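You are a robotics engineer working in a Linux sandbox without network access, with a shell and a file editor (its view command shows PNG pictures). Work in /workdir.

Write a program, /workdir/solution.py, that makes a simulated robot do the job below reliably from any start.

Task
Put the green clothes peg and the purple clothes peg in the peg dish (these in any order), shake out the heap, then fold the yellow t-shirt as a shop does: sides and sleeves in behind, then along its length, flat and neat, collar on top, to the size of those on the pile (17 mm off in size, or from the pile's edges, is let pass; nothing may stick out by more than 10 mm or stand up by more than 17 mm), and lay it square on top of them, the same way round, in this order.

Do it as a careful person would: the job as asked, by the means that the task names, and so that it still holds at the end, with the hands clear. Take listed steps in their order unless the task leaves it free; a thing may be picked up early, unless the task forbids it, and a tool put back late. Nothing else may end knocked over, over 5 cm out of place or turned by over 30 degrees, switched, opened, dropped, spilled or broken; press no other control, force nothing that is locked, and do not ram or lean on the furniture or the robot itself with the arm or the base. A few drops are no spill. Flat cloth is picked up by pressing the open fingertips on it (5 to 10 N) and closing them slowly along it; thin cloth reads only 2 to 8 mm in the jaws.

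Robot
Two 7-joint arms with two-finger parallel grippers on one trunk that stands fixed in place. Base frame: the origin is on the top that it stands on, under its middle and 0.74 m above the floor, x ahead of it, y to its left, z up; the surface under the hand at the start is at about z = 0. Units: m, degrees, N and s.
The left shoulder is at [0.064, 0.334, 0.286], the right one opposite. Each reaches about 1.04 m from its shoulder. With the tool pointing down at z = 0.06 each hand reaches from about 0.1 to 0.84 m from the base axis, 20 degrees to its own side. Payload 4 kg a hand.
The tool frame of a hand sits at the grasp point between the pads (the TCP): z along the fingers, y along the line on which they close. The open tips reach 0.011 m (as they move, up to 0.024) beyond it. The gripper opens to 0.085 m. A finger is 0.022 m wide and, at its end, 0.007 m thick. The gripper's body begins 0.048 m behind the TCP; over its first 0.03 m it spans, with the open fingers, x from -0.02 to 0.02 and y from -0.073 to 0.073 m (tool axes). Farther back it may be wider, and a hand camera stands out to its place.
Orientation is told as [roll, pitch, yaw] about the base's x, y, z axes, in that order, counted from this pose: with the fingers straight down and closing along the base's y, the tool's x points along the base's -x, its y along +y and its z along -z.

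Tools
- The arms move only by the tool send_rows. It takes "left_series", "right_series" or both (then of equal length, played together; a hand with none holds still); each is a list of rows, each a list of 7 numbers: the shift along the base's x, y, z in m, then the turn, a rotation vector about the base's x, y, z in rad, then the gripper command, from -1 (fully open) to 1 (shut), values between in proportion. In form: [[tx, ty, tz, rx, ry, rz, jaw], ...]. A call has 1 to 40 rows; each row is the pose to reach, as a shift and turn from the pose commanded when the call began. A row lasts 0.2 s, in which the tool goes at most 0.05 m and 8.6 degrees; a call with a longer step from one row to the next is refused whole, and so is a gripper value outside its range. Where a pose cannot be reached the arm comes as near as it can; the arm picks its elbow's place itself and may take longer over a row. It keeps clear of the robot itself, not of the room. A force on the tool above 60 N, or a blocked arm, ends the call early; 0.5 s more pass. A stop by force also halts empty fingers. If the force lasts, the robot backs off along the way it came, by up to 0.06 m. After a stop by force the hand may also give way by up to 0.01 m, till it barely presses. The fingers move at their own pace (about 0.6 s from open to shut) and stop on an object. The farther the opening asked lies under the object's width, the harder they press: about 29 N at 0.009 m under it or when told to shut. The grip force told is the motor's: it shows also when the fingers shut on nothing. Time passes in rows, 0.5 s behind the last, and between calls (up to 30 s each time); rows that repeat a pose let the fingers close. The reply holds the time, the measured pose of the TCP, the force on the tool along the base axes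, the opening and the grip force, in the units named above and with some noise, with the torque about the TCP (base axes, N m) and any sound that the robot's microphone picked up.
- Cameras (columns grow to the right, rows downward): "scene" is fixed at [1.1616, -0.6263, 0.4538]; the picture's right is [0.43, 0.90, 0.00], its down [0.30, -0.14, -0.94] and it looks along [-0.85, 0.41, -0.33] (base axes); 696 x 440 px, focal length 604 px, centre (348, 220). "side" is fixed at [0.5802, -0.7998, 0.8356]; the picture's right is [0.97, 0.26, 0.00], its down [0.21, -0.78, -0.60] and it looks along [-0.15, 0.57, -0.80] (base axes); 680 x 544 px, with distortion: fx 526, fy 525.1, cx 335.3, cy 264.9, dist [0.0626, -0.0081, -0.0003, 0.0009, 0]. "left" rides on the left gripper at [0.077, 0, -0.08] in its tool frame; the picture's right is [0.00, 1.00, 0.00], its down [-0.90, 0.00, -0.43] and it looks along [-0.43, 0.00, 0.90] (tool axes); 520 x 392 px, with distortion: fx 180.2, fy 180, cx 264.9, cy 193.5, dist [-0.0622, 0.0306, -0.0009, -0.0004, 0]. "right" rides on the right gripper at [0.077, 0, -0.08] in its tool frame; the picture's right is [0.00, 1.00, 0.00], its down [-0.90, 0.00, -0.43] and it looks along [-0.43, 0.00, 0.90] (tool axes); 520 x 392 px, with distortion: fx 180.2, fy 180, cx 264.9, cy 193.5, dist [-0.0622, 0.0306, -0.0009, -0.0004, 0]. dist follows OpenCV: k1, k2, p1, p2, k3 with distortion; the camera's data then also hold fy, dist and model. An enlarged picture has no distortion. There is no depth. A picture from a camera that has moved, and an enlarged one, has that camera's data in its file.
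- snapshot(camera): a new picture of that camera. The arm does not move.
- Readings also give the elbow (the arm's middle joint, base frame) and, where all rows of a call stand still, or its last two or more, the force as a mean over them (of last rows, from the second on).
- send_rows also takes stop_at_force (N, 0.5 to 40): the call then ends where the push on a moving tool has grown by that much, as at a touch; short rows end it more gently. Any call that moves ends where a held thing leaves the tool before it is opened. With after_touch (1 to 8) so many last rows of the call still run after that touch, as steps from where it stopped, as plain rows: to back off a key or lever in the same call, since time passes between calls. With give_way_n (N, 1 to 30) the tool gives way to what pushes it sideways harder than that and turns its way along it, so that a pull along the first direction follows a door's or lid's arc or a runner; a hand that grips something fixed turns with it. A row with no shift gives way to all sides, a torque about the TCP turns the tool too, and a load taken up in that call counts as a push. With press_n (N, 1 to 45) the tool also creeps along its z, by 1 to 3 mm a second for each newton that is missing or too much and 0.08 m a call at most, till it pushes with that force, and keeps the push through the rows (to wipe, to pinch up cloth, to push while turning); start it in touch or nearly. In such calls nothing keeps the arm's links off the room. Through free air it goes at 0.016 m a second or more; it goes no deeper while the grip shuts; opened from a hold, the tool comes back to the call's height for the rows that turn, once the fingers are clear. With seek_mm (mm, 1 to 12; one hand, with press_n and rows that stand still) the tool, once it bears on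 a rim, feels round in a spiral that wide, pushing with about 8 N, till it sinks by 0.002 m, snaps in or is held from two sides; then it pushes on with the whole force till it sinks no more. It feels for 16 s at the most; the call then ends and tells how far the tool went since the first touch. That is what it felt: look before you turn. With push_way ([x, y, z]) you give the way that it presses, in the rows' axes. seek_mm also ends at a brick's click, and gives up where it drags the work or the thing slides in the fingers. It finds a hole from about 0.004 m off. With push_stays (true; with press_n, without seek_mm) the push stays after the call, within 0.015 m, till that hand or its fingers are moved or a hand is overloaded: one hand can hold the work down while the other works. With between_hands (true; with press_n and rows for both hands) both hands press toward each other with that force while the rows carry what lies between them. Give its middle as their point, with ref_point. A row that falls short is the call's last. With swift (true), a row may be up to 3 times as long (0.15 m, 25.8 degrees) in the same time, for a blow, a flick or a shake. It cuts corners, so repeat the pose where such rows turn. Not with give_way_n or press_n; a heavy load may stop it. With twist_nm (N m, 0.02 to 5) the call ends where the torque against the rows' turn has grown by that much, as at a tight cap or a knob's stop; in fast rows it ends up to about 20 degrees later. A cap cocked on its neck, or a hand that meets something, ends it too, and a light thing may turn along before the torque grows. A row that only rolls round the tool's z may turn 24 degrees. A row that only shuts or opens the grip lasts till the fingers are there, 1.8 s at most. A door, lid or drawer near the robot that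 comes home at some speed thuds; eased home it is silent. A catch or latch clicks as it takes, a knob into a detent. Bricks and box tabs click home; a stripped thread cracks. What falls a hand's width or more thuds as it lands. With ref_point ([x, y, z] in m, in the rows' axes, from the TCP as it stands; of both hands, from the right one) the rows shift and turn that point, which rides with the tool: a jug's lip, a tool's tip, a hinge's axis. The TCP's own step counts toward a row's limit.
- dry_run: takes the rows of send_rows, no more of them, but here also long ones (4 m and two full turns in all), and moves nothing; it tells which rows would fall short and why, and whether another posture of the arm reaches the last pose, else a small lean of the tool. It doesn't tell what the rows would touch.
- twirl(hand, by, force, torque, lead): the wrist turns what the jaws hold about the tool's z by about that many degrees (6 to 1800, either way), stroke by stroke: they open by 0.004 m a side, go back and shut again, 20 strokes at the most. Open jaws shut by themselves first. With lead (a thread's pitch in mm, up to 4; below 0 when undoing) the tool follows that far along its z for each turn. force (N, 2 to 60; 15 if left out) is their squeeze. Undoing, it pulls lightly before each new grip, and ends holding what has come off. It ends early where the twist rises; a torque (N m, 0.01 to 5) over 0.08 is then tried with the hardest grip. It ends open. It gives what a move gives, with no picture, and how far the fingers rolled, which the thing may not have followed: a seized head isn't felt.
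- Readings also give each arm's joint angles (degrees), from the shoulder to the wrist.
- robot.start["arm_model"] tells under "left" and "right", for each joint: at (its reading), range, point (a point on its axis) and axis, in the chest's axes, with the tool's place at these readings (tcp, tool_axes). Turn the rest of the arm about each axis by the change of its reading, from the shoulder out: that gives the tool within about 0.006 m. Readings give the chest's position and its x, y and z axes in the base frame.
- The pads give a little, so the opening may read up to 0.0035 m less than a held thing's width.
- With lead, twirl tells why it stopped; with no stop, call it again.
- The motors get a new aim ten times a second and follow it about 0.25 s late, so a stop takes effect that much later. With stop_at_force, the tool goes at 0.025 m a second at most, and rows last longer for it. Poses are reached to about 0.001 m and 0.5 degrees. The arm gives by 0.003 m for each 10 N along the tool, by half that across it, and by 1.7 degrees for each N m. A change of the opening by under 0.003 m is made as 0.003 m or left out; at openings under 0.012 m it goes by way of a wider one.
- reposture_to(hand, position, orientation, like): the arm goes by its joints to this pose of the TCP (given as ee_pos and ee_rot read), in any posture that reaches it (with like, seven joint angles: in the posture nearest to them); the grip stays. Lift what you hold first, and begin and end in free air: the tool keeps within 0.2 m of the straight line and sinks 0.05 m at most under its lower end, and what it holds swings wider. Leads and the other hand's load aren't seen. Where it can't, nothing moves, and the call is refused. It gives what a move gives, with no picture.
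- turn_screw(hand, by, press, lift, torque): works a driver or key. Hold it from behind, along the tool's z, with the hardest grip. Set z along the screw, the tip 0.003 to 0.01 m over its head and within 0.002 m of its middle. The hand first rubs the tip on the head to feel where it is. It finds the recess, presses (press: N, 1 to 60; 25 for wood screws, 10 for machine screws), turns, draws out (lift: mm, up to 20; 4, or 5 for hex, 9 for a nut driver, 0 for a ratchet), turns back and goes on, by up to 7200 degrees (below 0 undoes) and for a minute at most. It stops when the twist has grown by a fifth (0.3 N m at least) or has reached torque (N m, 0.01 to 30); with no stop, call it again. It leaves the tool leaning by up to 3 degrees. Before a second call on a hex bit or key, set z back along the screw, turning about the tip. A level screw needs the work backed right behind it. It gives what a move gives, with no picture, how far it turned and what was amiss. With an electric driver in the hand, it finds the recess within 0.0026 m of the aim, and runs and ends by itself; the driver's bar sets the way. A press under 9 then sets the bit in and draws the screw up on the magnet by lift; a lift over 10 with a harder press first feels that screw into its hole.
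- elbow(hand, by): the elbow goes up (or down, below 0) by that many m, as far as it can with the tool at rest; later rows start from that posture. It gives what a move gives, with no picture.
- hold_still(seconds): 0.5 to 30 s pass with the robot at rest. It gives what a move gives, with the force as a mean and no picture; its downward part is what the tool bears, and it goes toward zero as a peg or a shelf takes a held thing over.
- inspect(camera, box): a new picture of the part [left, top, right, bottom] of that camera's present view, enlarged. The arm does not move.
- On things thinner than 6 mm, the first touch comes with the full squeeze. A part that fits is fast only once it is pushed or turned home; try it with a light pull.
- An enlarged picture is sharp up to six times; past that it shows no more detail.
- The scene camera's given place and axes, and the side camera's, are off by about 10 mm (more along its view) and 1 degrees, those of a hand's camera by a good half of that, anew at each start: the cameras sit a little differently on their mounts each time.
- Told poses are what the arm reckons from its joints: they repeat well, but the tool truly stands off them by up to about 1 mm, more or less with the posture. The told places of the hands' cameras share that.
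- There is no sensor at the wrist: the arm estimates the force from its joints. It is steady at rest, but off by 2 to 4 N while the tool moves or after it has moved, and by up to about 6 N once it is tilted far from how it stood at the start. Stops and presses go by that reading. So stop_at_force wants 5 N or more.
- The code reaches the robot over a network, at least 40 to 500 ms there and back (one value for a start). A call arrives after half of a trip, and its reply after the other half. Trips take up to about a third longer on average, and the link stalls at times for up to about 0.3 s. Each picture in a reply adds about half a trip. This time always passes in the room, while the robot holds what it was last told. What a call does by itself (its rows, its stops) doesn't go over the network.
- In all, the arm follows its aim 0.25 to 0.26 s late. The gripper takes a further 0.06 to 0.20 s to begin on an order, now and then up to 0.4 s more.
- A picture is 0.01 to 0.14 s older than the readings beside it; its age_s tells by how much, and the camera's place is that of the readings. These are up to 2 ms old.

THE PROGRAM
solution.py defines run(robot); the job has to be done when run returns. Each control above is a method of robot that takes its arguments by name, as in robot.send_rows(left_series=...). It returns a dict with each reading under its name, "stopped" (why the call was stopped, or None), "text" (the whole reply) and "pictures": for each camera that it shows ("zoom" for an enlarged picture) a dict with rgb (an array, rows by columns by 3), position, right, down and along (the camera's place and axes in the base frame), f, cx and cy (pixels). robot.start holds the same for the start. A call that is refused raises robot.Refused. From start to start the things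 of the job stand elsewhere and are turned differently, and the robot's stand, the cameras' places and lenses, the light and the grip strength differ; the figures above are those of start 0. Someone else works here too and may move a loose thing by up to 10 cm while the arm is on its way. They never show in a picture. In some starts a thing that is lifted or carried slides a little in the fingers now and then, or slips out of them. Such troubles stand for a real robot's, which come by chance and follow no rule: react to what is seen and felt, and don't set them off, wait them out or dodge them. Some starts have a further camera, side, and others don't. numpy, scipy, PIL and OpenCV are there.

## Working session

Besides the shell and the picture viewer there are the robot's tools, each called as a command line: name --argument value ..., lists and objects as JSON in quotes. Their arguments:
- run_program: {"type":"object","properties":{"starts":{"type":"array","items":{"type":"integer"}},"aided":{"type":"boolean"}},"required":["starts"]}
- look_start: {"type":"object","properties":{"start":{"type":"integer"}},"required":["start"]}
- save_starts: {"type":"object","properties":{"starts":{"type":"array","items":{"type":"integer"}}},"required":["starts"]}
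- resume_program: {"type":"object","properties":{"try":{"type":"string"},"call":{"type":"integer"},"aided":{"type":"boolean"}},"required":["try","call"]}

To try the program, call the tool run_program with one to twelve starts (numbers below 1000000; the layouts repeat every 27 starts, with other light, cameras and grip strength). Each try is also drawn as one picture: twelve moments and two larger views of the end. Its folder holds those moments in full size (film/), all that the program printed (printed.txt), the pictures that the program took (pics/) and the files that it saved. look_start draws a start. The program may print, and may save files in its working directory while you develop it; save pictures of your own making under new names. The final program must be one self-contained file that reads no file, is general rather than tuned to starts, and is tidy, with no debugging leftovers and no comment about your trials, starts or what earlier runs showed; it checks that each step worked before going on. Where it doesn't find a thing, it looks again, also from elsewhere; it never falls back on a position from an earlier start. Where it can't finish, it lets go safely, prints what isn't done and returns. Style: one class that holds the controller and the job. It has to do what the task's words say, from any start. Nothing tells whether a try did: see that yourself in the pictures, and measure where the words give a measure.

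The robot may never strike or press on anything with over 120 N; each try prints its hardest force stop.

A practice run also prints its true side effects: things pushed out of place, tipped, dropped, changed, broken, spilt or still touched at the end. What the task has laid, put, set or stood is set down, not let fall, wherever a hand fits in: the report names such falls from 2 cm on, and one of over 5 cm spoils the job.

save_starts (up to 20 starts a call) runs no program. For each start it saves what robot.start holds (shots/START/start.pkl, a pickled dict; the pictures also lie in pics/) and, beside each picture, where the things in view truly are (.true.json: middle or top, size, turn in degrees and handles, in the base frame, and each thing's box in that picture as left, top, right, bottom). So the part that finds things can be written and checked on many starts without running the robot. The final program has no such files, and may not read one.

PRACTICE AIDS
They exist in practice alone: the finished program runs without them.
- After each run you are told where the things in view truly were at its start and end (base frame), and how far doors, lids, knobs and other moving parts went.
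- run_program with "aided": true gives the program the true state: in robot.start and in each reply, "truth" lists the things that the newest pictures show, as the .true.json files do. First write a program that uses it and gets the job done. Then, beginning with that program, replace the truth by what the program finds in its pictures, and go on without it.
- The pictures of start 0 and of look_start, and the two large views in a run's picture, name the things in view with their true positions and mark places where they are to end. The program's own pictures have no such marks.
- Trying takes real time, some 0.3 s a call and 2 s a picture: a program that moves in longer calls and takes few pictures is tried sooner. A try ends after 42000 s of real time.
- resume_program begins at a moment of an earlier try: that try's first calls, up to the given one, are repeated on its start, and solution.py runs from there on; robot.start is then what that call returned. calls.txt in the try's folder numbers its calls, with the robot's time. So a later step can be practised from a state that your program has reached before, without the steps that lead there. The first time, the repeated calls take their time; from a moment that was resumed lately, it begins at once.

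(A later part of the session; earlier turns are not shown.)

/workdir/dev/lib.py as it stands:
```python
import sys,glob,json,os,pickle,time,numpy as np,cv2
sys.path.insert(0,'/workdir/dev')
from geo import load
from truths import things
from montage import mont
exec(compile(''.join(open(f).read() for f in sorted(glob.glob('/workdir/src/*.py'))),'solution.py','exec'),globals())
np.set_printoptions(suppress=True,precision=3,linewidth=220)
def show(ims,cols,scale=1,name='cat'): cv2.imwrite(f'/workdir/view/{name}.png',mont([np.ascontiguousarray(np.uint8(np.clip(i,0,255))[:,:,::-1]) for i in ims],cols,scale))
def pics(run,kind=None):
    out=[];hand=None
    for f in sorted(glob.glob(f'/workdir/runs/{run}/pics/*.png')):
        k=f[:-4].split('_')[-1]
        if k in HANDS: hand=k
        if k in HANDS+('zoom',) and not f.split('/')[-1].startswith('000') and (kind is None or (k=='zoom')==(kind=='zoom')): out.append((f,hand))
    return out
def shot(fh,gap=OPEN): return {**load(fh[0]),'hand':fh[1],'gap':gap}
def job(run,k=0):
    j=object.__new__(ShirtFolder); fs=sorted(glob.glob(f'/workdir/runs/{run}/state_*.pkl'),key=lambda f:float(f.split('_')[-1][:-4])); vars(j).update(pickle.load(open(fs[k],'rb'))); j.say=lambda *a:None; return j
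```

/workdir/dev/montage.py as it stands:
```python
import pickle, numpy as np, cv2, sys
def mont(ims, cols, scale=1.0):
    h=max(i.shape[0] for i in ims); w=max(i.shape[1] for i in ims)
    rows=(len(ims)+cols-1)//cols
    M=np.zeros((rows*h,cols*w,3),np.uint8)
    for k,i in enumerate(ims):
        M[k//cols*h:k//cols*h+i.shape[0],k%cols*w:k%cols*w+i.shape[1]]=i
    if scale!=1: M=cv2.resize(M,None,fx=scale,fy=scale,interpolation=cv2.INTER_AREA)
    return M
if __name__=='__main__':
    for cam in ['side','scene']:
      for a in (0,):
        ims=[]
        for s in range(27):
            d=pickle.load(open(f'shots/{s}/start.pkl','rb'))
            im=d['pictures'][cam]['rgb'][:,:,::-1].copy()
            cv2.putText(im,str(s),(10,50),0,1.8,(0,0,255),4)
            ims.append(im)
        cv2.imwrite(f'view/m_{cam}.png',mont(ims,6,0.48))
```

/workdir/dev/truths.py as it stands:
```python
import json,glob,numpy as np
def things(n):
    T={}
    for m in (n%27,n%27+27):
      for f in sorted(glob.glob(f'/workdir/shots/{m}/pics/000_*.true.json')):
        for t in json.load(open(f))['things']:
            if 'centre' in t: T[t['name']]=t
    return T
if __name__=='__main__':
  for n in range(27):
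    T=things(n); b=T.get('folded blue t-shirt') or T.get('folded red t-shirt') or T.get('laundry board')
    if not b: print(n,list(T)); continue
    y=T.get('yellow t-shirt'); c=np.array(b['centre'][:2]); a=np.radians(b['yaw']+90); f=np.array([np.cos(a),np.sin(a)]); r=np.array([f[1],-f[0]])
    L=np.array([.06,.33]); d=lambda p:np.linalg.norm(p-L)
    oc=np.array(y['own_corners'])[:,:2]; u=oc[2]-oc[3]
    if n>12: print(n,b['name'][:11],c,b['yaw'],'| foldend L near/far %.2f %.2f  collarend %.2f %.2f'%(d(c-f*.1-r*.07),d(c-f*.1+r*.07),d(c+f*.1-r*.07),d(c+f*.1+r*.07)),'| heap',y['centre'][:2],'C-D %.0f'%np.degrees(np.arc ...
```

```bash
cd /workdir; ls runs | tail -8; ls runs/016_start190 | head -60; W=200 dev/lg 016_start190 | tail -60
```

```text
015_start63
015_start85
016_start144
016_start190
016_start223
016_start27
016_start31
016_start48
log.txt
pics
printed.txt
solution.py
state_127.pkl
state_161.pkl
state_224.pkl
state_266.pkl
state_312.pkl
state_381.pkl
state_432.pkl
state_486.pkl
state_63.pkl
v_0160.6_a.jpg
v_0160.6_scene.jpg
v_0160.6_side.jpg
v_0201.9_scene.jpg
v_0201.9_side.jpg
v_0224.4_a.jpg
v_0224.4_scene.jpg
v_0224.4_side.jpg
v_0265.5_a.jpg
v_0265.5_scene.jpg
v_0265.5_side.jpg
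v_0312.3_a.jpg
v_0312.3_scene.jpg
v_0312.3_side.jpg
v_0356.2_scene.jpg
v_0356.2_side.jpg
v_0380.6_a.jpg
v_0380.6_scene.jpg
v_0380.6_side.jpg
v_0431.6_a.jpg
v_0431.6_scene.jpg
v_0431.6_side.jpg
v_0486.2_a.jpg
v_0486.2_scene.jpg
v_0486.2_side.jpg
== 016_start190
[604s t=160.6] shirt [ 0.5755 0.2042 110.9171] body [0.0184 0.0914 0.1197] sleeves 0.19614806408602928 hem False up False [(2.58, 0.258, 0.208, 103, 119, 0.06), (2.81, 0.26, 0.206, 100, 137, 0.069)]
[619s t=160.6] lay 1.3089176365805886 [([ 0.6051, 0.2661, -171.1497]), ([0.4143, 0.2327, 8.8503])] [ 0.3913 0.2538 -135. ]
[669s t=181.6] edge left 40 1.4142135623730951
[670s t=181.6] edge right 41 1.4142135623730951
[1023s t=198.4] span 0.48000000000000004
[1760s t=224.4] shirt [ 0.1994 0.2855 267.6675] body [0.0596 0.1378 0.1456] sleeves 0.14773395551922194 hem False up True [(0.52, 0.318, 0.311, 100, 97, 0.123), (4.65, 0.228, 0.186, 127, 100, 0.013)]
[1780s t=224.4] lay 2.6418814643000657 [([ 0.3463, 0.0165, 143.7904]), ([ 0.0605, 0.2318, -36.2096])] [ 0.3913 0.2538 -135. ]
[1780s t=224.4] fetch 0.10850387119470838 [ 0.3495 0.0142 143.7904] [-0.0641 0.1044]
[2306s t=254.7] edge right 41 2.0
[2572s t=265.5] shirt [ 0.2033 0.2812 265.4698] body [0.0533 0.1456 0.1498] sleeves 0.14990588392854823 hem False up True [(0.62, 0.316, 0.308, 107, 99, 0.13)]
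[2596s t=265.5] lay 2.75754383172691 [([ 0.3644, 0.0249, 147.206 ]), ([ 0.0627, 0.2327, -32.794 ])] [ 0.3913 0.2538 -135. ]
[2596s t=265.5] fetch 0.11118341996836725 [ 0.3644 0.0249 147.206 ] [-0.0789 0.0936]
[3243s t=298.8] edge right 43 1.0
[3625s t=312.3] shirt [ 0.3584 0.0574 147.82 ] body [0.0652 0.1042 0.1095] sleeves 0.1500350566849338 hem False up True [(0.49, 0.316, 0.309, 103, 94, 0.121), (3.18, 0.214, 0.2, 94, 115, 0.042)]
[3640s t=312.3] lay 1.7960905827094003 [([ 0.2633, -0.0448, 127.3456]), ([ 0.057 , 0.2321, -52.6544])] [ 0.3913 0.2538 -135. ]
[4310s t=340.0] edge left 41 1.4142135623730951
[4317s t=340.0] edge right 41 1.4142135623730951
[4557s t=352.7] span 0.475472944338445
[4931s t=380.6] shirt [ 0.4772 0.0796 156.8136] body [0.0552 0.1859 0.2144] sleeves 0.21443916870158752 hem False up False [(2.96, 0.328, 0.316, 128, 120, 0.015)]
[4964s t=380.6] lay 3.984915123795818 [([ 0.3401, 0.0119, 130.6295]), ([ 0.1105, 0.2786, -49.3705])] [ 0.6293 0.238 -165. ]
[4964s t=380.6] fetch 0.10971093299272716 [ 0.3427 0.0089 130.6295] [-0.0573 0.1097]
[5090s t=421.8] edge right 35 5.385164807134504
[5129s t=431.6] shirt [ 0.4774 0.0795 155.8316] body [0.0555 0.186 0.2149] sleeves 0.21493203743854464 hem False up False [(2.82, 0.326, 0.314, 131, 113, 0.017)]
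[5159s t=431.6] lay 3.714505110017796 [([ 0.3457, 0.014 , 130.8146]), ([ 0.114 , 0.2808, -49.1854])] [ 0.6293 0.238 -165. ]
[5159s t=431.6] fetch 0.11055063935812783 [ 0.3483 0.011 130.8146] [-0.0629 0.1076]
[5268s t=471.4] edge right 35 5.656854249492381
[5722s t=486.2] shirt [ 0.1379 0.1272 39.3368] body [0.0133 0.2458 0.2806] sleeves 0.28064181432479424 hem False up False [(3.11, 0.338, 0.312, 100, 98, 0.006), (3.23, 0.328, 0.308, 117, 125, 0.009)]
[5752s t=486.2] lay 3.1389634407157145 [([ 0.1318, 0.2958, -54.008 ]), ([ 0.3032, 0.07 , 125.992 ])] [ 0.3913 0.2538 -135. ]
[1258s t=205.5] draw_out 9 l [0.082, 0.276, 0.194, -32.837, 26.686, 223.919, 0.0] F[0.6, -2.7, -2.1] g0.0028 J[30, 8, -19, 130, -4, 79, -92] r [0.413, -0.055, 0.194, 0.0, 0.0, 223.919, 0.0] F[-1.3, 0.0, -1.0] g0.002 J[37, 23, 0, 93, 0, 62, 7] SHORT [[0.0846, 0.2558, 0.2262], [0.4133, -0.0559, 0.2181]] ['left_joint angles: [30.8, 8.1, -19.2, 130.6, -4.6, 79.6, -92.0]', "left hand out of reach, approached as far as the
[1290s t=206.4] move 10 l [0.226, 0.419, 0.005, -16.968, 0.32, 223.919, 0.0] F[0.6, -2.7, -2.2] g0.0028 J[30, 8, -19, 130, -4, 79, -92] r [0.557, 0.088, 0.005, 0.0, 0.0, 223.919, 0.0] F[-1.1, 0.2, -0.5] g0.002 J[38, 25, 0, 92, 0, 61, 6] SHORT [[0.0846, 0.2557, 0.2262], [0.4209, -0.0473, 0.2071]] ['left_joint angles: [30.8, 8.1, -19.2, 130.6, -4.6, 79.6, -92.0]', "left hand out of reach, approached as far as the arm c
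[1324s t=207.2] move 10 l [0.226, 0.419, 0.005, -16.968, 0.32, 223.919, 0.0] F[0.7, -2.8, -2.3] g0.0028 J[30, 8, -19, 130, -4, 79, -92] r [0.557, 0.088, 0.005, 0.0, 0.0, 223.919, 0.0] F[-2.8, 0.4, 0.1] g0.002 J[38, 26, 0, 91, 0, 61, 6] SHORT [[0.0846, 0.2557, 0.2262], [0.4259, -0.0423, 0.2013]] ['left_joint angles: [30.8, 8.1, -19.1, 130.6, -4.6, 79.6, -92.0]', "left hand out of reach, approached as far as the arm ca
[1403s t=209.3] release 10 l [0.047, 0.292, 0.199, 17.656, 33.59, 223.837, 0.024] F[0.9, -6.9, -3.4] g0.0236 J[30, 8, -19, 130, -4, 79, -92] r [0.4, -0.016, 0.161, 0.0, 0.0, 224.1, 0.024] F[1.0, 0.3, 0.0] g0.024 J[39, 26, 0, 92, 0, 61, 4] SHORT [[0.0852, 0.2548, 0.2261], [0.4176, -0.0337, 0.1998]] ['left_joint angles: [30.8, 8.1, -19.1, 130.5, -4.7, 79.5, -92.0]', "left hand out of reach, approached as far as the arm
[2407s t=259.6] pinch 5 r [0.35, 0.014, 0.0, 0.0, 0.0, 233.79, 0.0] F[9.0, -6.3, 19.2] g0.0 J[39, 42, -15, 104, 20, 35, -13] SHORT [[0.3603, 0.0126, 0.0358]] ['left_joint angles: [3.1, 4.2, -2.1, 94.1, 0.4, 81.8, -5.4]', 'right_joint angles: [39.0, 42.2, -15.6, 104.3, 20.1, 35.7, -13.5]']
[2444s t=261.0] pinch 4 r [0.366, 0.002, 0.06, 0.0, 0.0, 233.79, 0.038] F[-0.1, -0.1, -0.7] g0.038 J[34, 38, -19, 104, 17, 40, -9] SHORT [[0.3557, 0.0038, 0.0701]] ['left_joint angles: [3.1, 4.2, -2.1, 94.1, 0.4, 81.8, -5.4]', 'right_joint angles: [34.6, 38.5, -19.6, 104.0, 17.1, 40.9, -9.3]']
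[4557s t=352.7] draw_out 4 l [-0.019, 0.183, 0.42, 0.0, 0.0, 45.66, 0.0] F[3.1, -2.6, 0.1] g0.0016 J[-7, 24, -149, 95, 12, 104, -6] r [0.321, -0.156, 0.42, 0.0, 0.0, 225.66, 0.0] F[-2.5, 3.4, 0.4] g0.0024 J[19, 0, -14, 80, 0, 98, 11] SHORT stopped in row 4 (left hand): the force on the tool changed by as much as was asked; the commanded pose now lies on the row's line, as far along as the tool got [[-0.0168, 0.1821, 
[4732s t=361.5] draw_out 9 l [0.084, 0.274, 0.194, -29.425, 28.755, 45.66, 0.0] F[2.0, -2.6, -3.0] g0.0016 J[-78, -16, -115, 129, -7, 81, 105] r [0.412, -0.053, 0.194, 0.0, 0.0, 225.66, 0.0] F[-1.4, 1.8, 0.5] g0.0024 J[27, 24, -16, 93, 7, 63, 0] SHORT [[0.0874, 0.2566, 0.2235], [0.4121, -0.053, 0.2177]] ['left_joint angles: [-78.7, -16.1, -115.2, 129.5, -7.2, 81.9, 105.2]', "left hand out of reach, approached as far 
[4749s t=362.4] move 10 l [0.227, 0.418, 0.005, -16.969, -0.195, 45.66, 0.0] F[2.0, -2.6, -3.2] g0.0016 J[-78, -16, -115, 129, -7, 81, 105] r [0.555, 0.09, 0.005, 0.0, 0.0, 225.66, 0.0] F[-1.6, 1.1, 0.4] g0.0024 J[27, 26, -16, 92, 8, 62, 0] SHORT [[0.0875, 0.2564, 0.2236], [0.4196, -0.0452, 0.2063]] ['left_joint angles: [-78.6, -16.0, -115.2, 129.5, -7.1, 81.9, 105.1]', "left hand out of reach, approached as far as t
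[4765s t=363.2] move 10 l [0.227, 0.418, 0.005, -16.969, -0.195, 45.66, 0.0] F[2.1, -2.6, -3.2] g0.0016 J[-78, -16, -115, 129, -7, 81, 105] r [0.555, 0.09, 0.005, 0.0, 0.0, 225.66, 0.0] F[-2.8, 2.3, 0.6] g0.0024 J[27, 27, -15, 91, 8, 62, 0] SHORT [[0.0875, 0.2564, 0.2236], [0.4238, -0.0417, 0.2015]] ['left_joint angles: [-78.6, -16.0, -115.2, 129.5, -7.1, 81.9, 105.1]', "left hand out of reach, approached as far as t
[4821s t=368.6] release 10 l [0.103, 0.241, 0.01, 25.112, 25.795, 45.769, 0.024] F[-0.8, -0.6, -5.4] g0.0236 J[-42, -41, -137, 142, -8, 35, 46] r [0.45, -0.068, 0.004, 0.0, 0.0, 225.8, 0.024] F[-1.1, -0.7, 4.6] g0.0236 J[25, 39, -12, 99, 11, 42, 1] SHORT stopped in row 10 (right hand): the force on the tool passed its limit at 60 N (the readings are from after the stop); the commanded pose is now the measured on [[0.
[5402s t=476.3] pinch 5 r [0.349, 0.01, 0.0, 0.0, 0.0, 220.815, 0.0] F[4.4, -10.1, 31.4] g0.0032 J[39, 41, -14, 105, 17, 35, -24] SHORT [[0.3564, 0.0081, 0.0392]] ['left_joint angles: [-3.1, 4.4, -8.7, 93.9, 0.8, 81.7, -5.8]', 'right_joint angles: [39.6, 41.2, -14.3, 105.4, 17.9, 35.3, -24.8]']
[5585s t=481.4] release 4 r [0.31, 0.091, 0.084, 0.0, 0.0, 220.815, 0.024] F[-0.5, 0.9, -0.9] g0.024 J[48, 39, -16, 94, 13, 47, -29] SHORT stopped in row 4 (right hand): the held thing left the tool; the commanded pose is now the measured one [[0.3027, 0.0928, 0.0915]] ['left_joint angles: [-3.1, 4.4, -8.7, 93.9, 0.8, 81.7, -5.8]', 'right_joint angles: [48.7, 39.7, -16.9, 94.6, 13.0, 47.9, -29.5]']
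```

```bash
cd /workdir; python3 dev/rev.py 016_start190 a,side; grep -E 'counter|pile|sites' runs/016_start190/log.txt | cut -c1-700; cat runs/016_start190/printed.txt | head -20; cat dev/layouts.py | head -40
```

```text
16
[171s t=58.4] counter [  0.248  -0.01  180.   ] [0.828 0.876] {'yellow': array([0.5094, 0.2611]), 'blue': array([ 0.5009, -0.151 ]), 'green': array([ 0.4009, -0.3247]), 'purple': array([ 0.4502, -0.324 ])} {'left': array([129.1758, 126.8809, 111.9062], dtype=float32), 'right': array([126.8555, 128.8594, 119.3442], dtype=float32)}
[185s t=63.1] pile [ 0.4967 -0.1467 91.7552] [0.1832 0.2226] board [ 0.4972 -0.2079 91.0912]
[532s t=127.1] sites [(2.22, [0.476, 0.229, -150.0]), (2.6, [0.476, 0.229, -150.0]), (2.75, [0.645, 0.2, -180.0]), (2.85, [0.645, 0.2, -180.0]), (2.88, [0.238, 0.152, 15.0]), (2.88, [0.161, 0.011, 45.0]), (2.9, [0.161, 0.011, 45.0]), (3.04, [0.599, 0.177, 165.0]), (3.16, [0.184, -0.013, 60.0]), (3.16, [0.184, -0.013, 60.0]), (3.18, [0.238, 0.152, 15.0]), (3.35, [0.112, 0.059, 30.0]), (3.41, [0.112, 0.059, 30.0])]
"""approximate counters and true boards of all layouts, for offline planning"""
from lib import *
FAR={1:.675,3:.765,6:.68,7:.57,9:.665,10:.775,11:.675,12:.76,13:.855,17:.785,18:.785,21:.572,22:.785,23:.665,25:.655,26:.567}
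TURN={0:(-45,.825,-.255),2:(-45,.915,-.455),15:(-45,.82,-.36),16:(-45,.78,-.27),19:(-45,.775,-.44),20:(-45,.77,-.40),4:(45,.845,-.38),5:(45,.82,-.51),8:(45,.885,-.39),14:(45,.79,-.40),24:(45,.865,-.51)}
def layout(n):
    n%=27; T=things(n); a,far,right=TURN.get(n) or (0,FAR[n],-.406)
    j=object.__new__(ShirtFolder); j.say=lambda *a:None
    j.counter=np.array([*(toward(a)*(far-.55)+toward(a+90)*(right+.4)),a]); j.counter_size=np.array([.8,1.1])
    fr=lambda t:np.array([*t['centre'][:2],t['yaw']+90])
    b=T.get('laundry board'); p=T.get('folded blue t-shirt')
    j.board=fr(b) if b else moved(fr(p),0,-.051) if p else {13:np.array([.70,-.21,90.]),16:np.array([.30,-.46,48.])}[n]
    j.pile=moved(j.board,.002,.051); j.pile_size=np.array(PILE); j.dish=moved(j.board,.057,-.13,90)
    j.heap=np.array(T['yellow t-shirt']['own_corners'])[:,:2]; j.at={h:p.copy() for h,p in REST.items()}; j.places={}
    return j
def draw(j,polys,dots=(),label=''):
    im=np.full((260,300,3),40,'u1'); px=lambda P:np.int32(np.c_[150-np.array(P)[...,1].ravel()*190,215-np.array(P)[...,0].ravel()*190])
    cv2.fillPoly(im,[px(outer(j.counter,CORNERS*j.counter_size))],(130,130,130)); cv2.fillPoly(im,[px(outer(j.board,CORNERS*BOARD))],(120,70,30)); cv2.fillPoly(im,[px(outer(j.pile,CORNERS*PILE))],(50,120,255))
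    for p in px([[0,0],[.06,.33],[.06,-.33]]): cv2.circle(im,p,9,(255,255,255),-1)
    for P,c in polys: cv2.polylines(im,[px(P)],True,c,1,cv2.LINE_AA)
    for P,c in dots:
        for p in px(P): cv2.circle(im,p,2,c,-1)
    cv2.putText(im,label,(3,14),0,.45,(255,255,255),1); return im
```

View /workdir/view/cat.png

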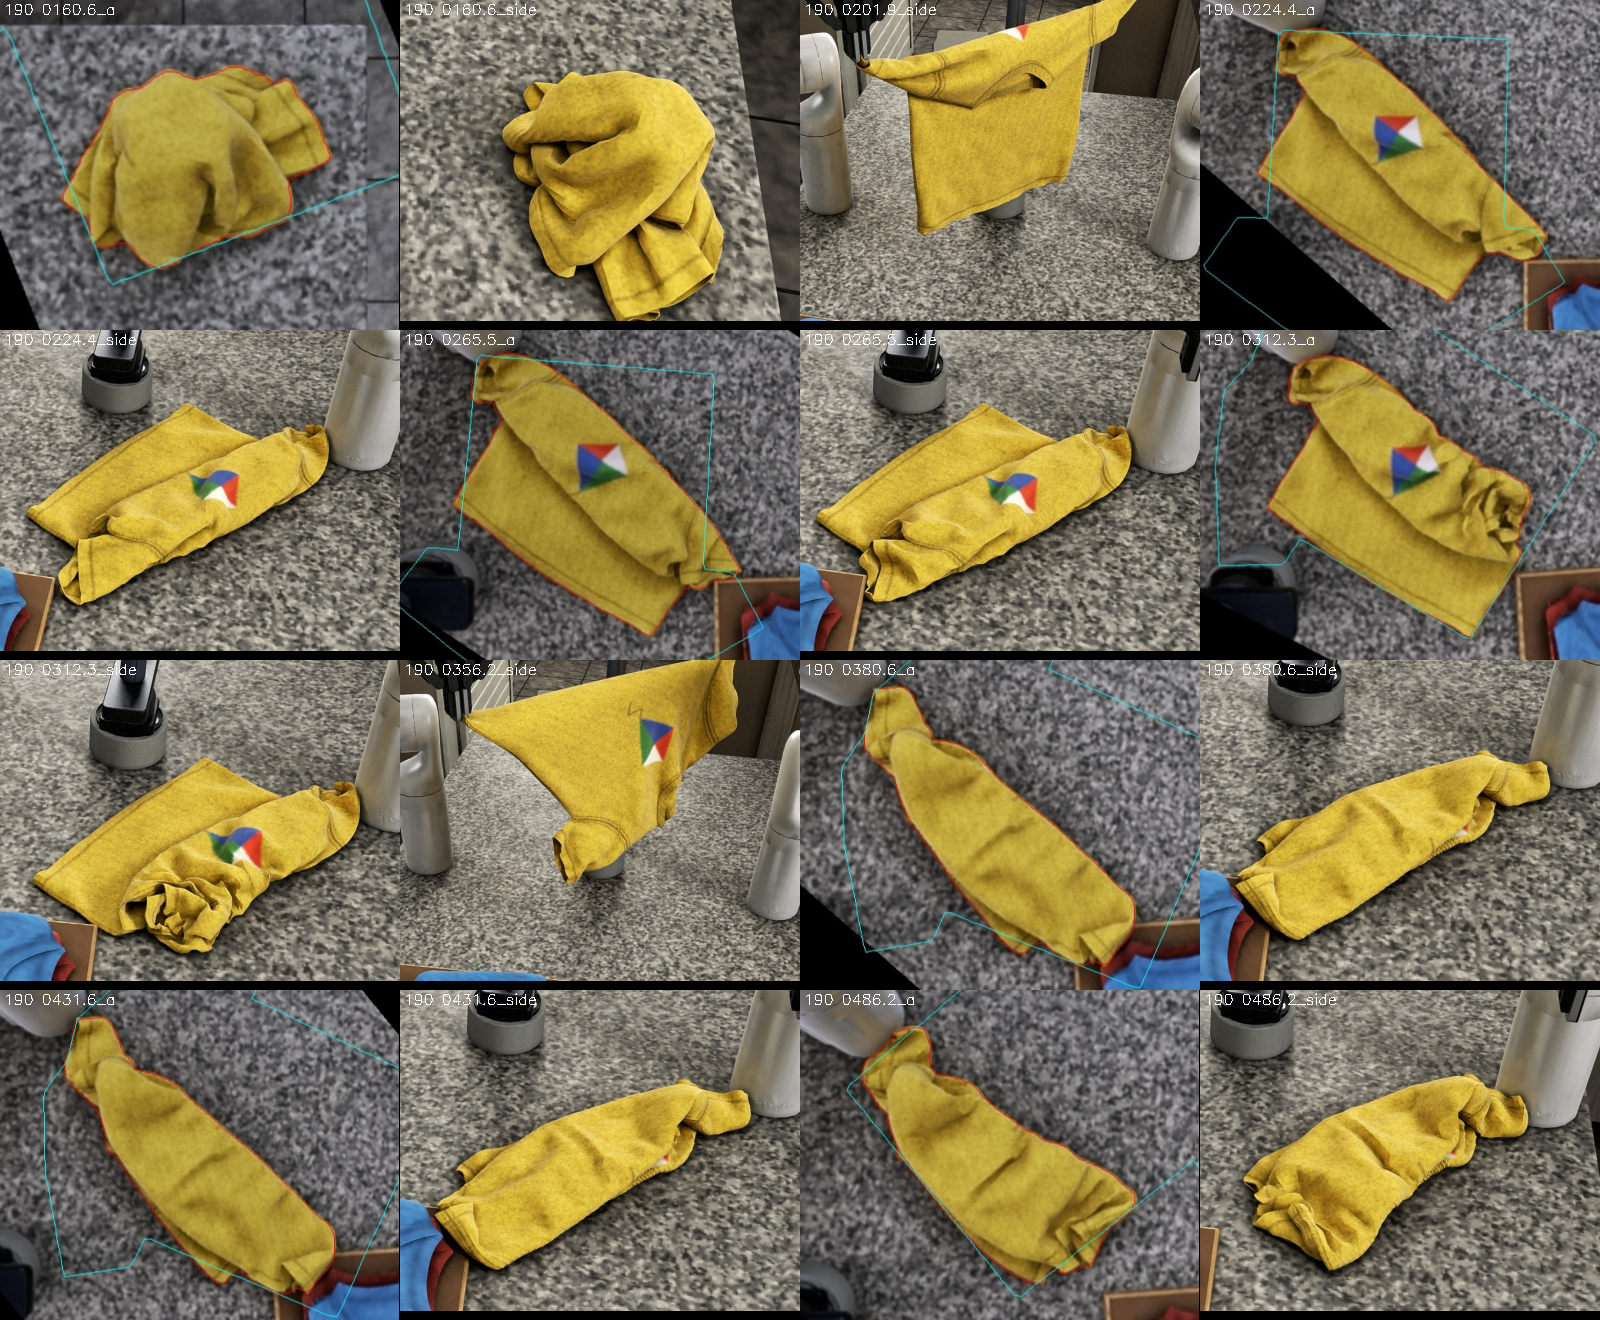

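```bash
cd /workdir; grep -l dry_run -r . --include=*.py --include=*.txt 2>/dev/null | head -20; ls dev; cat dev/mock.py; cat dev/lib.py
```

```text
./dev/core.py
./dev/fake.py
./runs/007_start10/calls.txt
./runs/007_start10/solution.py
./runs/008_start37/calls.txt
./runs/008_start37/solution.py
./runs/009_start91/solution.py
./runs/010_start91/solution.py
base.py
build.py
cat.py
core.py
e1.py
e16.py
e2.py
e3.py
e4.py
ed.py
fake.py
geo.py
layouts.py
lg
lib.py
mock.py
mock1.py
montage.py
pinches.py
rev.py
room.py
sites.py
sol_e2.py
stereo.py
tops.py
tr.py
truths.py
"""whole cloth flow on a kinematic stand-in with ideal outlines"""
from layouts import *
from fake import Fake
import io
HEAP=np.array([(-.014,-.02),(0.01,-.022),(.03,.0),(.04,-.07),(.12,-.075),(.16,-.06),(.17,-.012),(.218,-.01),(.214,.03),(.20,.07),(.16,.06),(.12,.11),(.06,.09),(.01,.04),(-.012,.02),(-.014,-.02)])
def clipx(P,lo,hi): return np.c_[np.clip(P[:,0],lo,hi),P[:,1]]
def ol(P,j):
    cells=raster(P.mean(0),.45,.001); m=np.zeros(cells.shape[:2],'u1'); cv2.fillPoly(m,[np.int32((P-cells[0,0])*1000)],1); return outline_of(largest((m>0)&j.on_counter(cells,-.012)),cells)
class Mock(ShirtFolder):
    def dev_start(s): s.variant=0; s.notes=[]; s.polys=[]; s.worst=0
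    def say(s,*a): s.notes.append(a)
    def say_move(s,hands,short,n): pass
    def move(s,path,*a,**k):
        full=[dict(s.at)]
        for p in path: full.append({**full[-1],**p})
        e=strain(full)
        if e>0.018:
            import inspect; D=between(full); A={h:arm_model(h,np.array([d[h] for d in D])) for h in HANDS}; o=overlap(A['left'][1],A['right'][1]); q=(A['left'][0]+A['right'][0]+o).argmax()
            s.notes.append(('STRAIN',inspect.stack()[1].function,'%d/%d l%.0f r%.0f o%.0f'%(q,len(D),A['left'][0][q]*1e3,A['right'][0][q]*1e3,o[q]*1e3)))
            if os.environ.get('V'): print(s.notes[-1],D[q])
        return super().move(path,*a,**k)
    def keep(s): pass
    def dev_shot(s,*a): pass
    def dev_frame(s,*a): pass
    def dev_stereo(s,*a): pass
    def find(s,*a): pass
    def picture(s,*a): pass
    def holds_cloth(s,h): return True
    def pinch(s,path,grips,*a): s.grips=grips; return super().pinch(path,grips,*a)
    def lies_as_seen(s,*a): return True
    def release(s,hands,way,z,*a):
        super().release(hands,way,z,*a)
        if z>.03: s.P=outer(s.pile,CORNERS*PILE)
    def see_shirt(s,half,z=0): s.look(s.places['yellow'],half); o=ol(s.P,s); s.polys.append(s.P); return o,(stretch_between(o,*s.hem) if s.hem is not None else None),s.up
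    def draw_out(s,path,site,widest,shake):
        super().draw_out(path,site,widest,shake)
        if shake: s.P=outer(site,DRAPED); s.hem=outer(site,[(.17,.32),(-.17,.32)]); s.up=bool(np.linalg.norm(s.grips[0][:2])>np.linalg.norm(s.grips[1][:2]))
        else: s.F=moved(site,0,-INSET); s.P=outer(s.F,SHIRT); s.hem=None; s.up=False; s.n=[]
    def slide(s,path):
        super().slide(path); _,_,a,b=[n for n in s.notes if n[0]=='slide'][-1]; s.P=outer(b,inner(a,s.P)); s.F=moved(b,*inner(a,s.F[:2]),s.F[2]-a[2])
    def fetch(s,o,goal):
        p=s.places['yellow']; super().fetch(o,goal); d=(s.places['yellow']-p)*2; k=np.linalg.norm(s.P-s.grips[0][:2],axis=1)<.05; s.P=s.P+d*k[:,None]
    def fold(s,grips,crease,*a):
        r=super().fold(grips,crease,*a); x,y=inner(s.F,crease)
        if r and y>.1: s.P=outer(s.F,PACKET)
        elif r: s.n.append(int(np.sign(x))); s.P=outer(s.F,folded_in(*s.n))
        return r
def work(n):
    j=layout(n); m=Mock(Fake(n%27)); m.variant=n//27%6
    for k in('counter','counter_size','board','pile','pile_size','dish'): setattr(m,k,getattr(j,k))
    C,D=j.heap[2:]; m.P=outer(np.array([*D,heading(C-D)+90]),HEAP); m.hem=None; m.up=False; m.places={'yellow':(C+D)/2}; t=time.time()
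    m.home()
    try: m.fold_shirt(); end='ok'
    except RuntimeError as e: end=str(e)
    out=[]
    for a in m.notes:
        if a[0]=='sites': out.append('S'+str([(float(c),int(s[2])) for c,s in a[1][:3]]))
        if a[0]=='lay': out.append('lay %.1f A%s'%(a[1],None if a[3] is None else int(a[3][2])))
        if a[0] in('fold','fetch'): out.append('%s %.1f'%a[:2])
        if a[0]=='slide': out.append('SLIDE %.1f'%a[1]+(' none' if a[3] is None else ' %dmm %ddeg'%(np.linalg.norm(outer(a[3],(0,.27))-outer(a[2],(0,.27)))*1e3,a[3][2]-a[2][2])))
        if a[0]=='effort': out.append('e%.1f'%a[1])
        if a[0]=='packet': out.append('Z %.1f'%a[3])
        if a[0] in('STRAIN','REFUSED'): out.append('%s!%s'%a[1:3])
    print(n,int(j.counter[2]),end,'%.0fs'%(time.time()-t),'T%.0f'%m.robot.t,' | '.join(out),flush=True)
    cols=[(255,0,0),(255,160,0),(255,255,0),(0,255,0),(0,255,255),(255,0,255)]
    return cv2.resize(draw(j,[(p,cols[i%6]) for i,p in enumerate(m.polys[2:-2])],[],str(n)),None,fx=1,fy=1)
if __name__=='__main__':
    from multiprocessing import Pool
    ns=[int(a) for a in sys.argv[1:]] or range(27)
    show(Pool(2).map(work,ns,1),min(5,len(ns)),1.3)
import sys,glob,json,os,pickle,time,numpy as np,cv2
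sys.path.insert(0,'/workdir/dev')
from geo import load
from truths import things
from montage import mont
exec(compile(''.join(open(f).read() for f in sorted(glob.glob('/workdir/src/*.py'))),'solution.py','exec'),globals())
np.set_printoptions(suppress=True,precision=3,linewidth=220)
def show(ims,cols,scale=1,name='cat'): cv2.imwrite(f'/workdir/view/{name}.png',mont([np.ascontiguousarray(np.uint8(np.clip(i,0,255))[:,:,::-1]) for i in ims],cols,scale))
def pics(run,kind=None):
    out=[];hand=None
    for f in sorted(glob.glob(f'/workdir/runs/{run}/pics/*.png')):
        k=f[:-4].split('_')[-1]
        if k in HANDS: hand=k
        if k in HANDS+('zoom',) and not f.split('/')[-1].startswith('000') and (kind is None or (k=='zoom')==(kind=='zoom')): out.append((f,hand))
    return out
def shot(fh,gap=OPEN): return {**load(fh[0]),'hand':fh[1],'gap':gap}
def job(run,k=0):
    j=object.__new__(ShirtFolder); fs=sorted(glob.glob(f'/workdir/runs/{run}/state_*.pkl'),key=lambda f:float(f.split('_')[-1][:-4])); vars(j).update(pickle.load(open(fs[k],'rb'))); j.say=lambda *a:None; return j
```

```bash
cd /workdir; for r in runs/01[3-6]_*; do grep -H SHORT $r/log.txt | grep -v 'force on the tool changed by as much' | sed 's/  */ /g; s/runs\///; s/log.txt://' | python3 -c "
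import sys,re
for l in sys.stdin:
    head=l.split('SHORT')[0]; tail=l.split('SHORT')[1]
    head=re.sub(r'F\[.*?\] g\S+ ','',head)
    why=re.findall(r'\"(.*?)\"',tail)+re.findall(r\"'((?:left|right) hand.*?)'\",tail)
    print(head[:230], '|', tail.split('[[')[0][:90], '|', ' '.join(why)[:220])
"; done
```

```text
013_start166/[1906s t=273.3] release 8 l [0.604, 0.117, 0.004, 0.0, 0.0, 59.784, 0.024] J[7, 57, -29, 74, 30, 55, 77] r [0.201, 0.349, 0.011, 21.137, 36.294, 239.784, 0.024] J[85, 51, 7, 95, 16, 0, -39]  |  stopped in row 7 (right hand): the arm was blocked (arm near the robot's body); the comma | right hand out of reach, approached as far as the arm can: row 7 (row 7: the arm would meet the robot's body; short by 0.003 m and 6.0 degrees)
013_start166/[3360s t=406.0] pinch 2 l [0.241, 0.305, 0.034, -13.114, -26.982, 244.079, 0.032] J[-22, 34, 5, 137, -34, 38, -4] r [0.072, 0.012, 0.034, -18.51, -24.359, 244.079, 0.032] J[56, 52, -34, 95, 12, 65, -29]  |   | right hand out of reach, approached as far as the arm can: row 2 (row 2: the arm would meet the robot's body; short by 0.008 m and 1.0 degrees)
013_start166/[3374s t=406.8] pinch 5 l [0.241, 0.305, 0.064, -10.491, -21.585, 244.079, 0.032] J[-21, 34, 4, 139, -36, 33, -3] r [0.072, 0.012, 0.064, -10.491, -21.585, 244.079, 0.032] J[56, 51, -34, 95, 12, 65, -30]  |   | right hand out of reach, approached as far as the arm can: row 1 (row 1: the arm would meet the robot's body; short by 0.015 m and 4.0 degrees)
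013_start166/[3454s t=424.4] pinch 2 l [0.241, 0.304, 0.034, -12.185, -27.414, 246.035, 0.032] J[-24, 34, 4, 138, -34, 37, -4] r [0.074, 0.011, 0.034, -17.668, -24.977, 246.035, 0.032] J[56, 52, -34, 95, 13, 66, -28]  |   | right hand out of reach, approached as far as the arm can: row 2 (row 2: the arm would meet the robot's body; short by 0.008 m and 1.0 degrees)
013_start166/[3466s t=425.2] pinch 5 l [0.241, 0.304, 0.064, -9.748, -21.931, 246.035, 0.032] J[-23, 34, 2, 140, -37, 31, -3] r [0.074, 0.011, 0.064, -9.748, -21.931, 246.035, 0.032] J[56, 52, -34, 95, 14, 65, -28]  |   | right hand out of reach, approached as far as the arm can: row 1 (row 1: the arm would meet the robot's body; short by 0.013 m and 3.0 degrees)
013_start166/[3532s t=442.9] pinch 2 l [0.241, 0.305, 0.034, -12.188, -27.412, 246.029, 0.032] J[-24, 34, 2, 138, -33, 36, -6] r [0.074, 0.014, 0.034, -17.671, -24.975, 246.029, 0.032] J[56, 52, -34, 95, 13, 65, -27]  |   | right hand out of reach, approached as far as the arm can: row 2 (row 2: the arm would meet the robot's body; short by 0.005 m and 1.0 degrees)
013_start166/[3546s t=443.8] pinch 4 l [0.241, 0.305, 0.064, -9.751, -21.93, 246.029, 0.032] J[-22, 35, 1, 142, -41, 25, -2] r [0.074, 0.014, 0.064, -9.751, -21.93, 246.029, 0.032] J[56, 52, -34, 95, 13, 65, -28]  |   | right hand out of reach, approached as far as the arm can: row 1 (row 1: the arm would meet the robot's body; short by 0.024 m and 7.0 degrees)
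013_start166/[3619s t=462.3] pinch 2 l [0.241, 0.306, 0.034, -12.152, -27.428, 246.104, 0.032] J[-24, 34, 4, 138, -35, 37, -4] r [0.074, 0.013, 0.034, -17.638, -24.998, 246.104, 0.032] J[56, 52, -34, 95, 13, 66, -28]  |   | right hand out of reach, approached as far as the arm can: row 2 (row 2: the arm would meet the robot's body; short by 0.006 m and 1.0 degrees)
013_start166/[3625s t=463.1] pinch 4 l [0.241, 0.306, 0.064, -9.722, -21.943, 246.104, 0.032] J[-20, 35, 2, 142, -43, 26, 0] r [0.074, 0.013, 0.064, -9.722, -21.943, 246.104, 0.032] J[56, 52, -34, 95, 13, 66, -28]  |   | right hand out of reach, approached as far as the arm can: row 1 (row 1: the arm would meet the robot's body; short by 0.028 m and 7.0 degrees)
013_start54/[3984s t=448.7] stack 9 l [0.367, 0.023, 0.232, 4.706, -3.722, 141.66, 0.0] J[48, 34, -18, 103, 21, 42, -40] r [0.471, -0.081, 0.232, -5.69, 12.15, 141.66, 0.0] J[13, 28, 0, 115, -20, 40, -36]  |  stopped in row 3 (right hand): the held thing left the tool; the commanded pose is now th | 
014_start121/[2399s t=285.1] pinch 5 l [0.635, 0.207, 0.002, 0.0, 0.0, 242.602, 0.0] J[15, 54, 7, 74, -7, 52, -69] r [0.562, -0.081, 0.002, 0.0, 0.0, 242.602, 0.0] J[18, 51, -14, 80, 16, 48, 24]  |  stopped in row 5 (right hand): the held thing left the tool; the commanded pose is now th | 
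014_start135/[3930s t=404.0] release 4 l [0.36, -0.448, 0.13, 14.405, -26.991, 129.399, 0.024] J[70, 59, 0, 45, 5, 44, -23] r [0.444, -0.551, 0.13, -3.808, 4.636, 129.399, 0.024] J[-27, 31, 6, 93, -5, 60, -14]  |  stopped in row 4 (right hand): the held thing left the tool; the commanded pose is now th | 
014_start179/[1670s t=224.2] release 7 l [0.627, 0.369, 0.004, 0.0, 0.0, 88.713, 0.024] J[-12, 54, -17, 77, 18, 51, 82] r [0.159, 0.369, 0.008, 0.539, 23.994, 268.713, 0.024] J[63, 60, -24, 68, 12, 37, 6]  |   | right hand out of reach, approached as far as the arm can: row 5 (row 5: the arm would meet the robot's body; short by 0.003 m and 3.0 degrees)
014_start179/[1690s t=225.2] move 3 l [0.627, 0.369, 0.004, 0.0, 0.0, 88.713, 0.024] J[-13, 54, -17, 77, 18, 50, 82] r [0.159, 0.369, 0.008, 0.539, 23.994, 268.713, 0.024] J[63, 60, -24, 68, 12, 37, 6]  |   | right hand out of reach, approached as far as the arm can: row 1 (row 1: the arm would meet the robot's body; short by 0.006 m and 5.0 degrees)
015_start140/[3374s t=360.1] swing 4 r [0.334, -0.029, 0.08, 0.0, 0.0, 283.646, 0.085] J[20, 39, -40, 111, 37, 42, 20]  |  stopped in row 4 (right hand): the held thing left the tool; the commanded pose is now th | 
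016_start190/[1258s t=205.5] draw_out 9 l [0.082, 0.276, 0.194, -32.837, 26.686, 223.919, 0.0] J[30, 8, -19, 130, -4, 79, -92] r [0.413, -0.055, 0.194, 0.0, 0.0, 223.919, 0.0] J[37, 23, 0, 93, 0, 62, 7]  |   | left hand out of reach, approached as far as the arm can: row 9 (row 9: the arm would meet the robot's body; short by 0.021 m and 4.0 degrees)
016_start190/[1290s t=206.4] move 10 l [0.226, 0.419, 0.005, -16.968, 0.32, 223.919, 0.0] J[30, 8, -19, 130, -4, 79, -92] r [0.557, 0.088, 0.005, 0.0, 0.0, 223.919, 0.0] J[38, 25, 0, 92, 0, 61, 6]  |   | left hand out of reach, approached as far as the arm can: row 1 (row 1: the arm would meet the robot's body; short by 0.027 m and 5.0 degrees)
016_start190/[1324s t=207.2] move 10 l [0.226, 0.419, 0.005, -16.968, 0.32, 223.919, 0.0] J[30, 8, -19, 130, -4, 79, -92] r [0.557, 0.088, 0.005, 0.0, 0.0, 223.919, 0.0] J[38, 26, 0, 91, 0, 61, 6]  |   | left hand out of reach, approached as far as the arm can: row 1 (row 1: the arm would meet the robot's body; short by 0.027 m and 5.0 degrees)
016_start190/[1403s t=209.3] release 10 l [0.047, 0.292, 0.199, 17.656, 33.59, 223.837, 0.024] J[30, 8, -19, 130, -4, 79, -92] r [0.4, -0.016, 0.161, 0.0, 0.0, 224.1, 0.024] J[39, 26, 0, 92, 0, 61, 4]  |   | left hand out of reach, approached as far as the arm can: row 1 (row 1: the arm would meet the robot's body; short by 0.016 m and 0.0 degrees)
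016_start190/[2407s t=259.6] pinch 5 r [0.35, 0.014, 0.0, 0.0, 0.0, 233.79, 0.0] J[39, 42, -15, 104, 20, 35, -13]  |   | 
016_start190/[2444s t=261.0] pinch 4 r [0.366, 0.002, 0.06, 0.0, 0.0, 233.79, 0.038] J[34, 38, -19, 104, 17, 40, -9]  |   | 
016_start190/[4732s t=361.5] draw_out 9 l [0.084, 0.274, 0.194, -29.425, 28.755, 45.66, 0.0] J[-78, -16, -115, 129, -7, 81, 105] r [0.412, -0.053, 0.194, 0.0, 0.0, 225.66, 0.0] J[27, 24, -16, 93, 7, 63, 0]  |   | left hand out of reach, approached as far as the arm can: row 9 (row 9: the arm would meet the robot's body; short by 0.015 m and 3.0 degrees)
016_start190/[4749s t=362.4] move 10 l [0.227, 0.418, 0.005, -16.969, -0.195, 45.66, 0.0] J[-78, -16, -115, 129, -7, 81, 105] r [0.555, 0.09, 0.005, 0.0, 0.0, 225.66, 0.0] J[27, 26, -16, 92, 8, 62, 0]  |   | left hand out of reach, approached as far as the arm can: row 1 (row 1: the arm would meet the robot's body; short by 0.025 m and 5.0 degrees)
016_start190/[4765s t=363.2] move 10 l [0.227, 0.418, 0.005, -16.969, -0.195, 45.66, 0.0] J[-78, -16, -115, 129, -7, 81, 105] r [0.555, 0.09, 0.005, 0.0, 0.0, 225.66, 0.0] J[27, 27, -15, 91, 8, 62, 0]  |   | left hand out of reach, approached as far as the arm can: row 1 (row 1: the arm would meet the robot's body; short by 0.025 m and 5.0 degrees)
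016_start190/[4821s t=368.6] release 10 l [0.103, 0.241, 0.01, 25.112, 25.795, 45.769, 0.024] J[-42, -41, -137, 142, -8, 35, 46] r [0.45, -0.068, 0.004, 0.0, 0.0, 225.8, 0.024] J[25, 39, -12, 99, 11, 42, 1]  |  stopped in row 10 (right hand): the force on the tool passed its limit at 60 N (the readi | 
016_start190/[5402s t=476.3] pinch 5 r [0.349, 0.01, 0.0, 0.0, 0.0, 220.815, 0.0] J[39, 41, -14, 105, 17, 35, -24]  |   | 
016_start190/[5585s t=481.4] release 4 r [0.31, 0.091, 0.084, 0.0, 0.0, 220.815, 0.024] J[48, 39, -16, 94, 13, 47, -29]  |  stopped in row 4 (right hand): the held thing left the tool; the commanded pose is now th | 
016_start31/[1748s t=274.0] draw_out 9 l [0.274, 0.432, 0.005, -8.493, -8.478, 134.951, 0.0] J[-16, 17, -11, 127, 1, 37, 49] r [-0.057, 0.101, 0.005, -38.202, -21.18, 134.951, 0.0] J[63, 34, -17, 107, -14, 56, -114]  |   | right hand out of reach, approached as far as the arm can: row 4 (row 4: the arm would meet the robot's body; short by 0.006 m and 1.0 degrees)
016_start31/[1768s t=274.9] move 6 l [0.274, 0.432, 0.005, -8.493, -8.478, 134.951, 0.0] J[-18, 19, -10, 129, 1, 34, 51] r [-0.057, 0.101, 0.005, -38.202, -21.18, 134.951, 0.0] J[63, 34, -17, 107, -14, 56, -114]  |   | right hand out of reach, approached as far as the arm can: row 1 (row 1: the arm would meet the robot's body; short by 0.02 m and 4.0 degrees)
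016_start31/[1790s t=275.8] move 6 l [0.274, 0.432, 0.005, -8.493, -8.478, 134.951, 0.0] J[-18, 19, -10, 129, 2, 33, 52] r [-0.057, 0.101, 0.005, -38.202, -21.18, 134.951, 0.0] J[63, 34, -17, 107, -14, 56, -114]  |   | right hand out of reach, approached as far as the arm can: row 1 (row 1: the arm would meet the robot's body; short by 0.021 m and 4.0 degrees)
016_start31/[1822s t=277.2] release 12 l [0.313, 0.34, 0.004, 0.0, 0.0, 134.691, 0.024] J[-18, 18, -10, 131, 2, 32, 51] r [-0.002, -0.006, 0.008, -16.942, 16.999, 134.903, 0.024] J[63, 33, -17, 108, -15, 56, -115]  |   | right hand out of reach, approached as far as the arm can: row 1 (row 1: the arm would meet the robot's body; short by 0.008 m and 0.0 degrees)
016_start31/[1838s t=278.1] move 11 l [0.313, 0.34, 0.004, 0.0, 0.0, 134.691, 0.024] J[-17, 18, -10, 131, 2, 32, 50] r [-0.002, -0.006, 0.008, -16.942, 16.999, 134.903, 0.024] J[63, 33, -17, 108, -15, 56, -115]  |   | right hand out of reach, approached as far as the arm can: row 1 (row 1: the arm would meet the robot's body; short by 0.009 m and 0.0 degrees)
016_start31/[1854s t=278.9] release 7 l [0.331, 0.357, 0.084, -2.418, -2.674, 134.694, 0.024] J[-17, 18, -10, 131, 2, 32, 50] r [0.022, 0.017, 0.084, -62.9, -32.185, 134.909, 0.024] J[63, 33, -17, 108, -15, 56, -115]  |  stopped in row 1 (right hand): the arm was blocked (hand on the robot's body); the comman | right hand out of reach, approached as far as the arm can: row 1 (row 1: the arm would meet the robot's body; short by 0.013 m and 4.0 degrees)
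016_start31/[4129s t=422.8] go 34 l [0.19, 0.091, 0.404, 3.81, -7.034, 118.441, 0.085] J[-9, 23, -64, 110, 22, 48, -8] r [0.4, -0.3, 0.34, 0.0, 0.0, 180.0, 0.085] J[10, 28, -65, 110, 26, 44, 38]  |  stopped in row 9 (left hand): the arm was blocked (hand on the other arm); the commanded  | 
016_start48/[2305s t=250.6] release 5 l [0.126, 0.312, 0.084, -35.948, 39.846, 105.491, 0.024] J[57, 47, -4, 140, 19, 35, -7] r [0.2, 0.037, 0.084, -5.742, 23.303, 283.842, 0.024] J[31, 39, -28, 133, 35, -3, 16]  |   | left hand out of reach, approached as far as the arm can: row 1 (row 1: the arm would meet the robot's body; short by 0.007 m and 6.0 degrees)
016_start48/[2318s t=251.4] move 5 l [0.126, 0.312, 0.084, -35.948, 39.846, 105.491, 0.024] J[57, 47, -4, 140, 19, 35, -7] r [0.2, 0.037, 0.084, -5.742, 23.303, 283.842, 0.024] J[27, 39, -32, 132, 35, -1, 16]  |   | left hand out of reach, approached as far as the arm can: row 1 (row 1: the arm would meet the robot's body; short by 0.007 m and 6.0 degrees)
016_start48/[2331s t=252.3] go 19 l [0.352, 0.289, 0.44, 3.784, -7.048, 118.232, 0.085] J[57, 47, -4, 140, 19, 35, -7] r [0.4, -0.3, 0.34, 0.0, 0.0, 180.0, 0.085] J[21, 37, -41, 131, 34, 5, 16]  |   | left hand out of reach, approached as far as the arm can: row 1 (row 1: the arm would meet the robot's body; short by 0.031 m and 7.0 degrees)
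016_start48/[2353s t=253.6] go 3 l [0.129, 0.304, 0.14, -11.813, 40.415, 105.408, 0.085] J[57, 47, -4, 140, 19, 34, -7] r [0.202, 0.033, 0.14, -8.474, 22.96, 283.646, 0.085] J[16, 35, -48, 130, 32, 11, 16]  |   | left hand out of reach, approached as far as the arm can: row 1 (row 1: the arm would meet the robot's body; short by 0.039 m and 0.0 degrees) right hand out of reach, approached as far as the arm can: row 1 (row 1: the 
```

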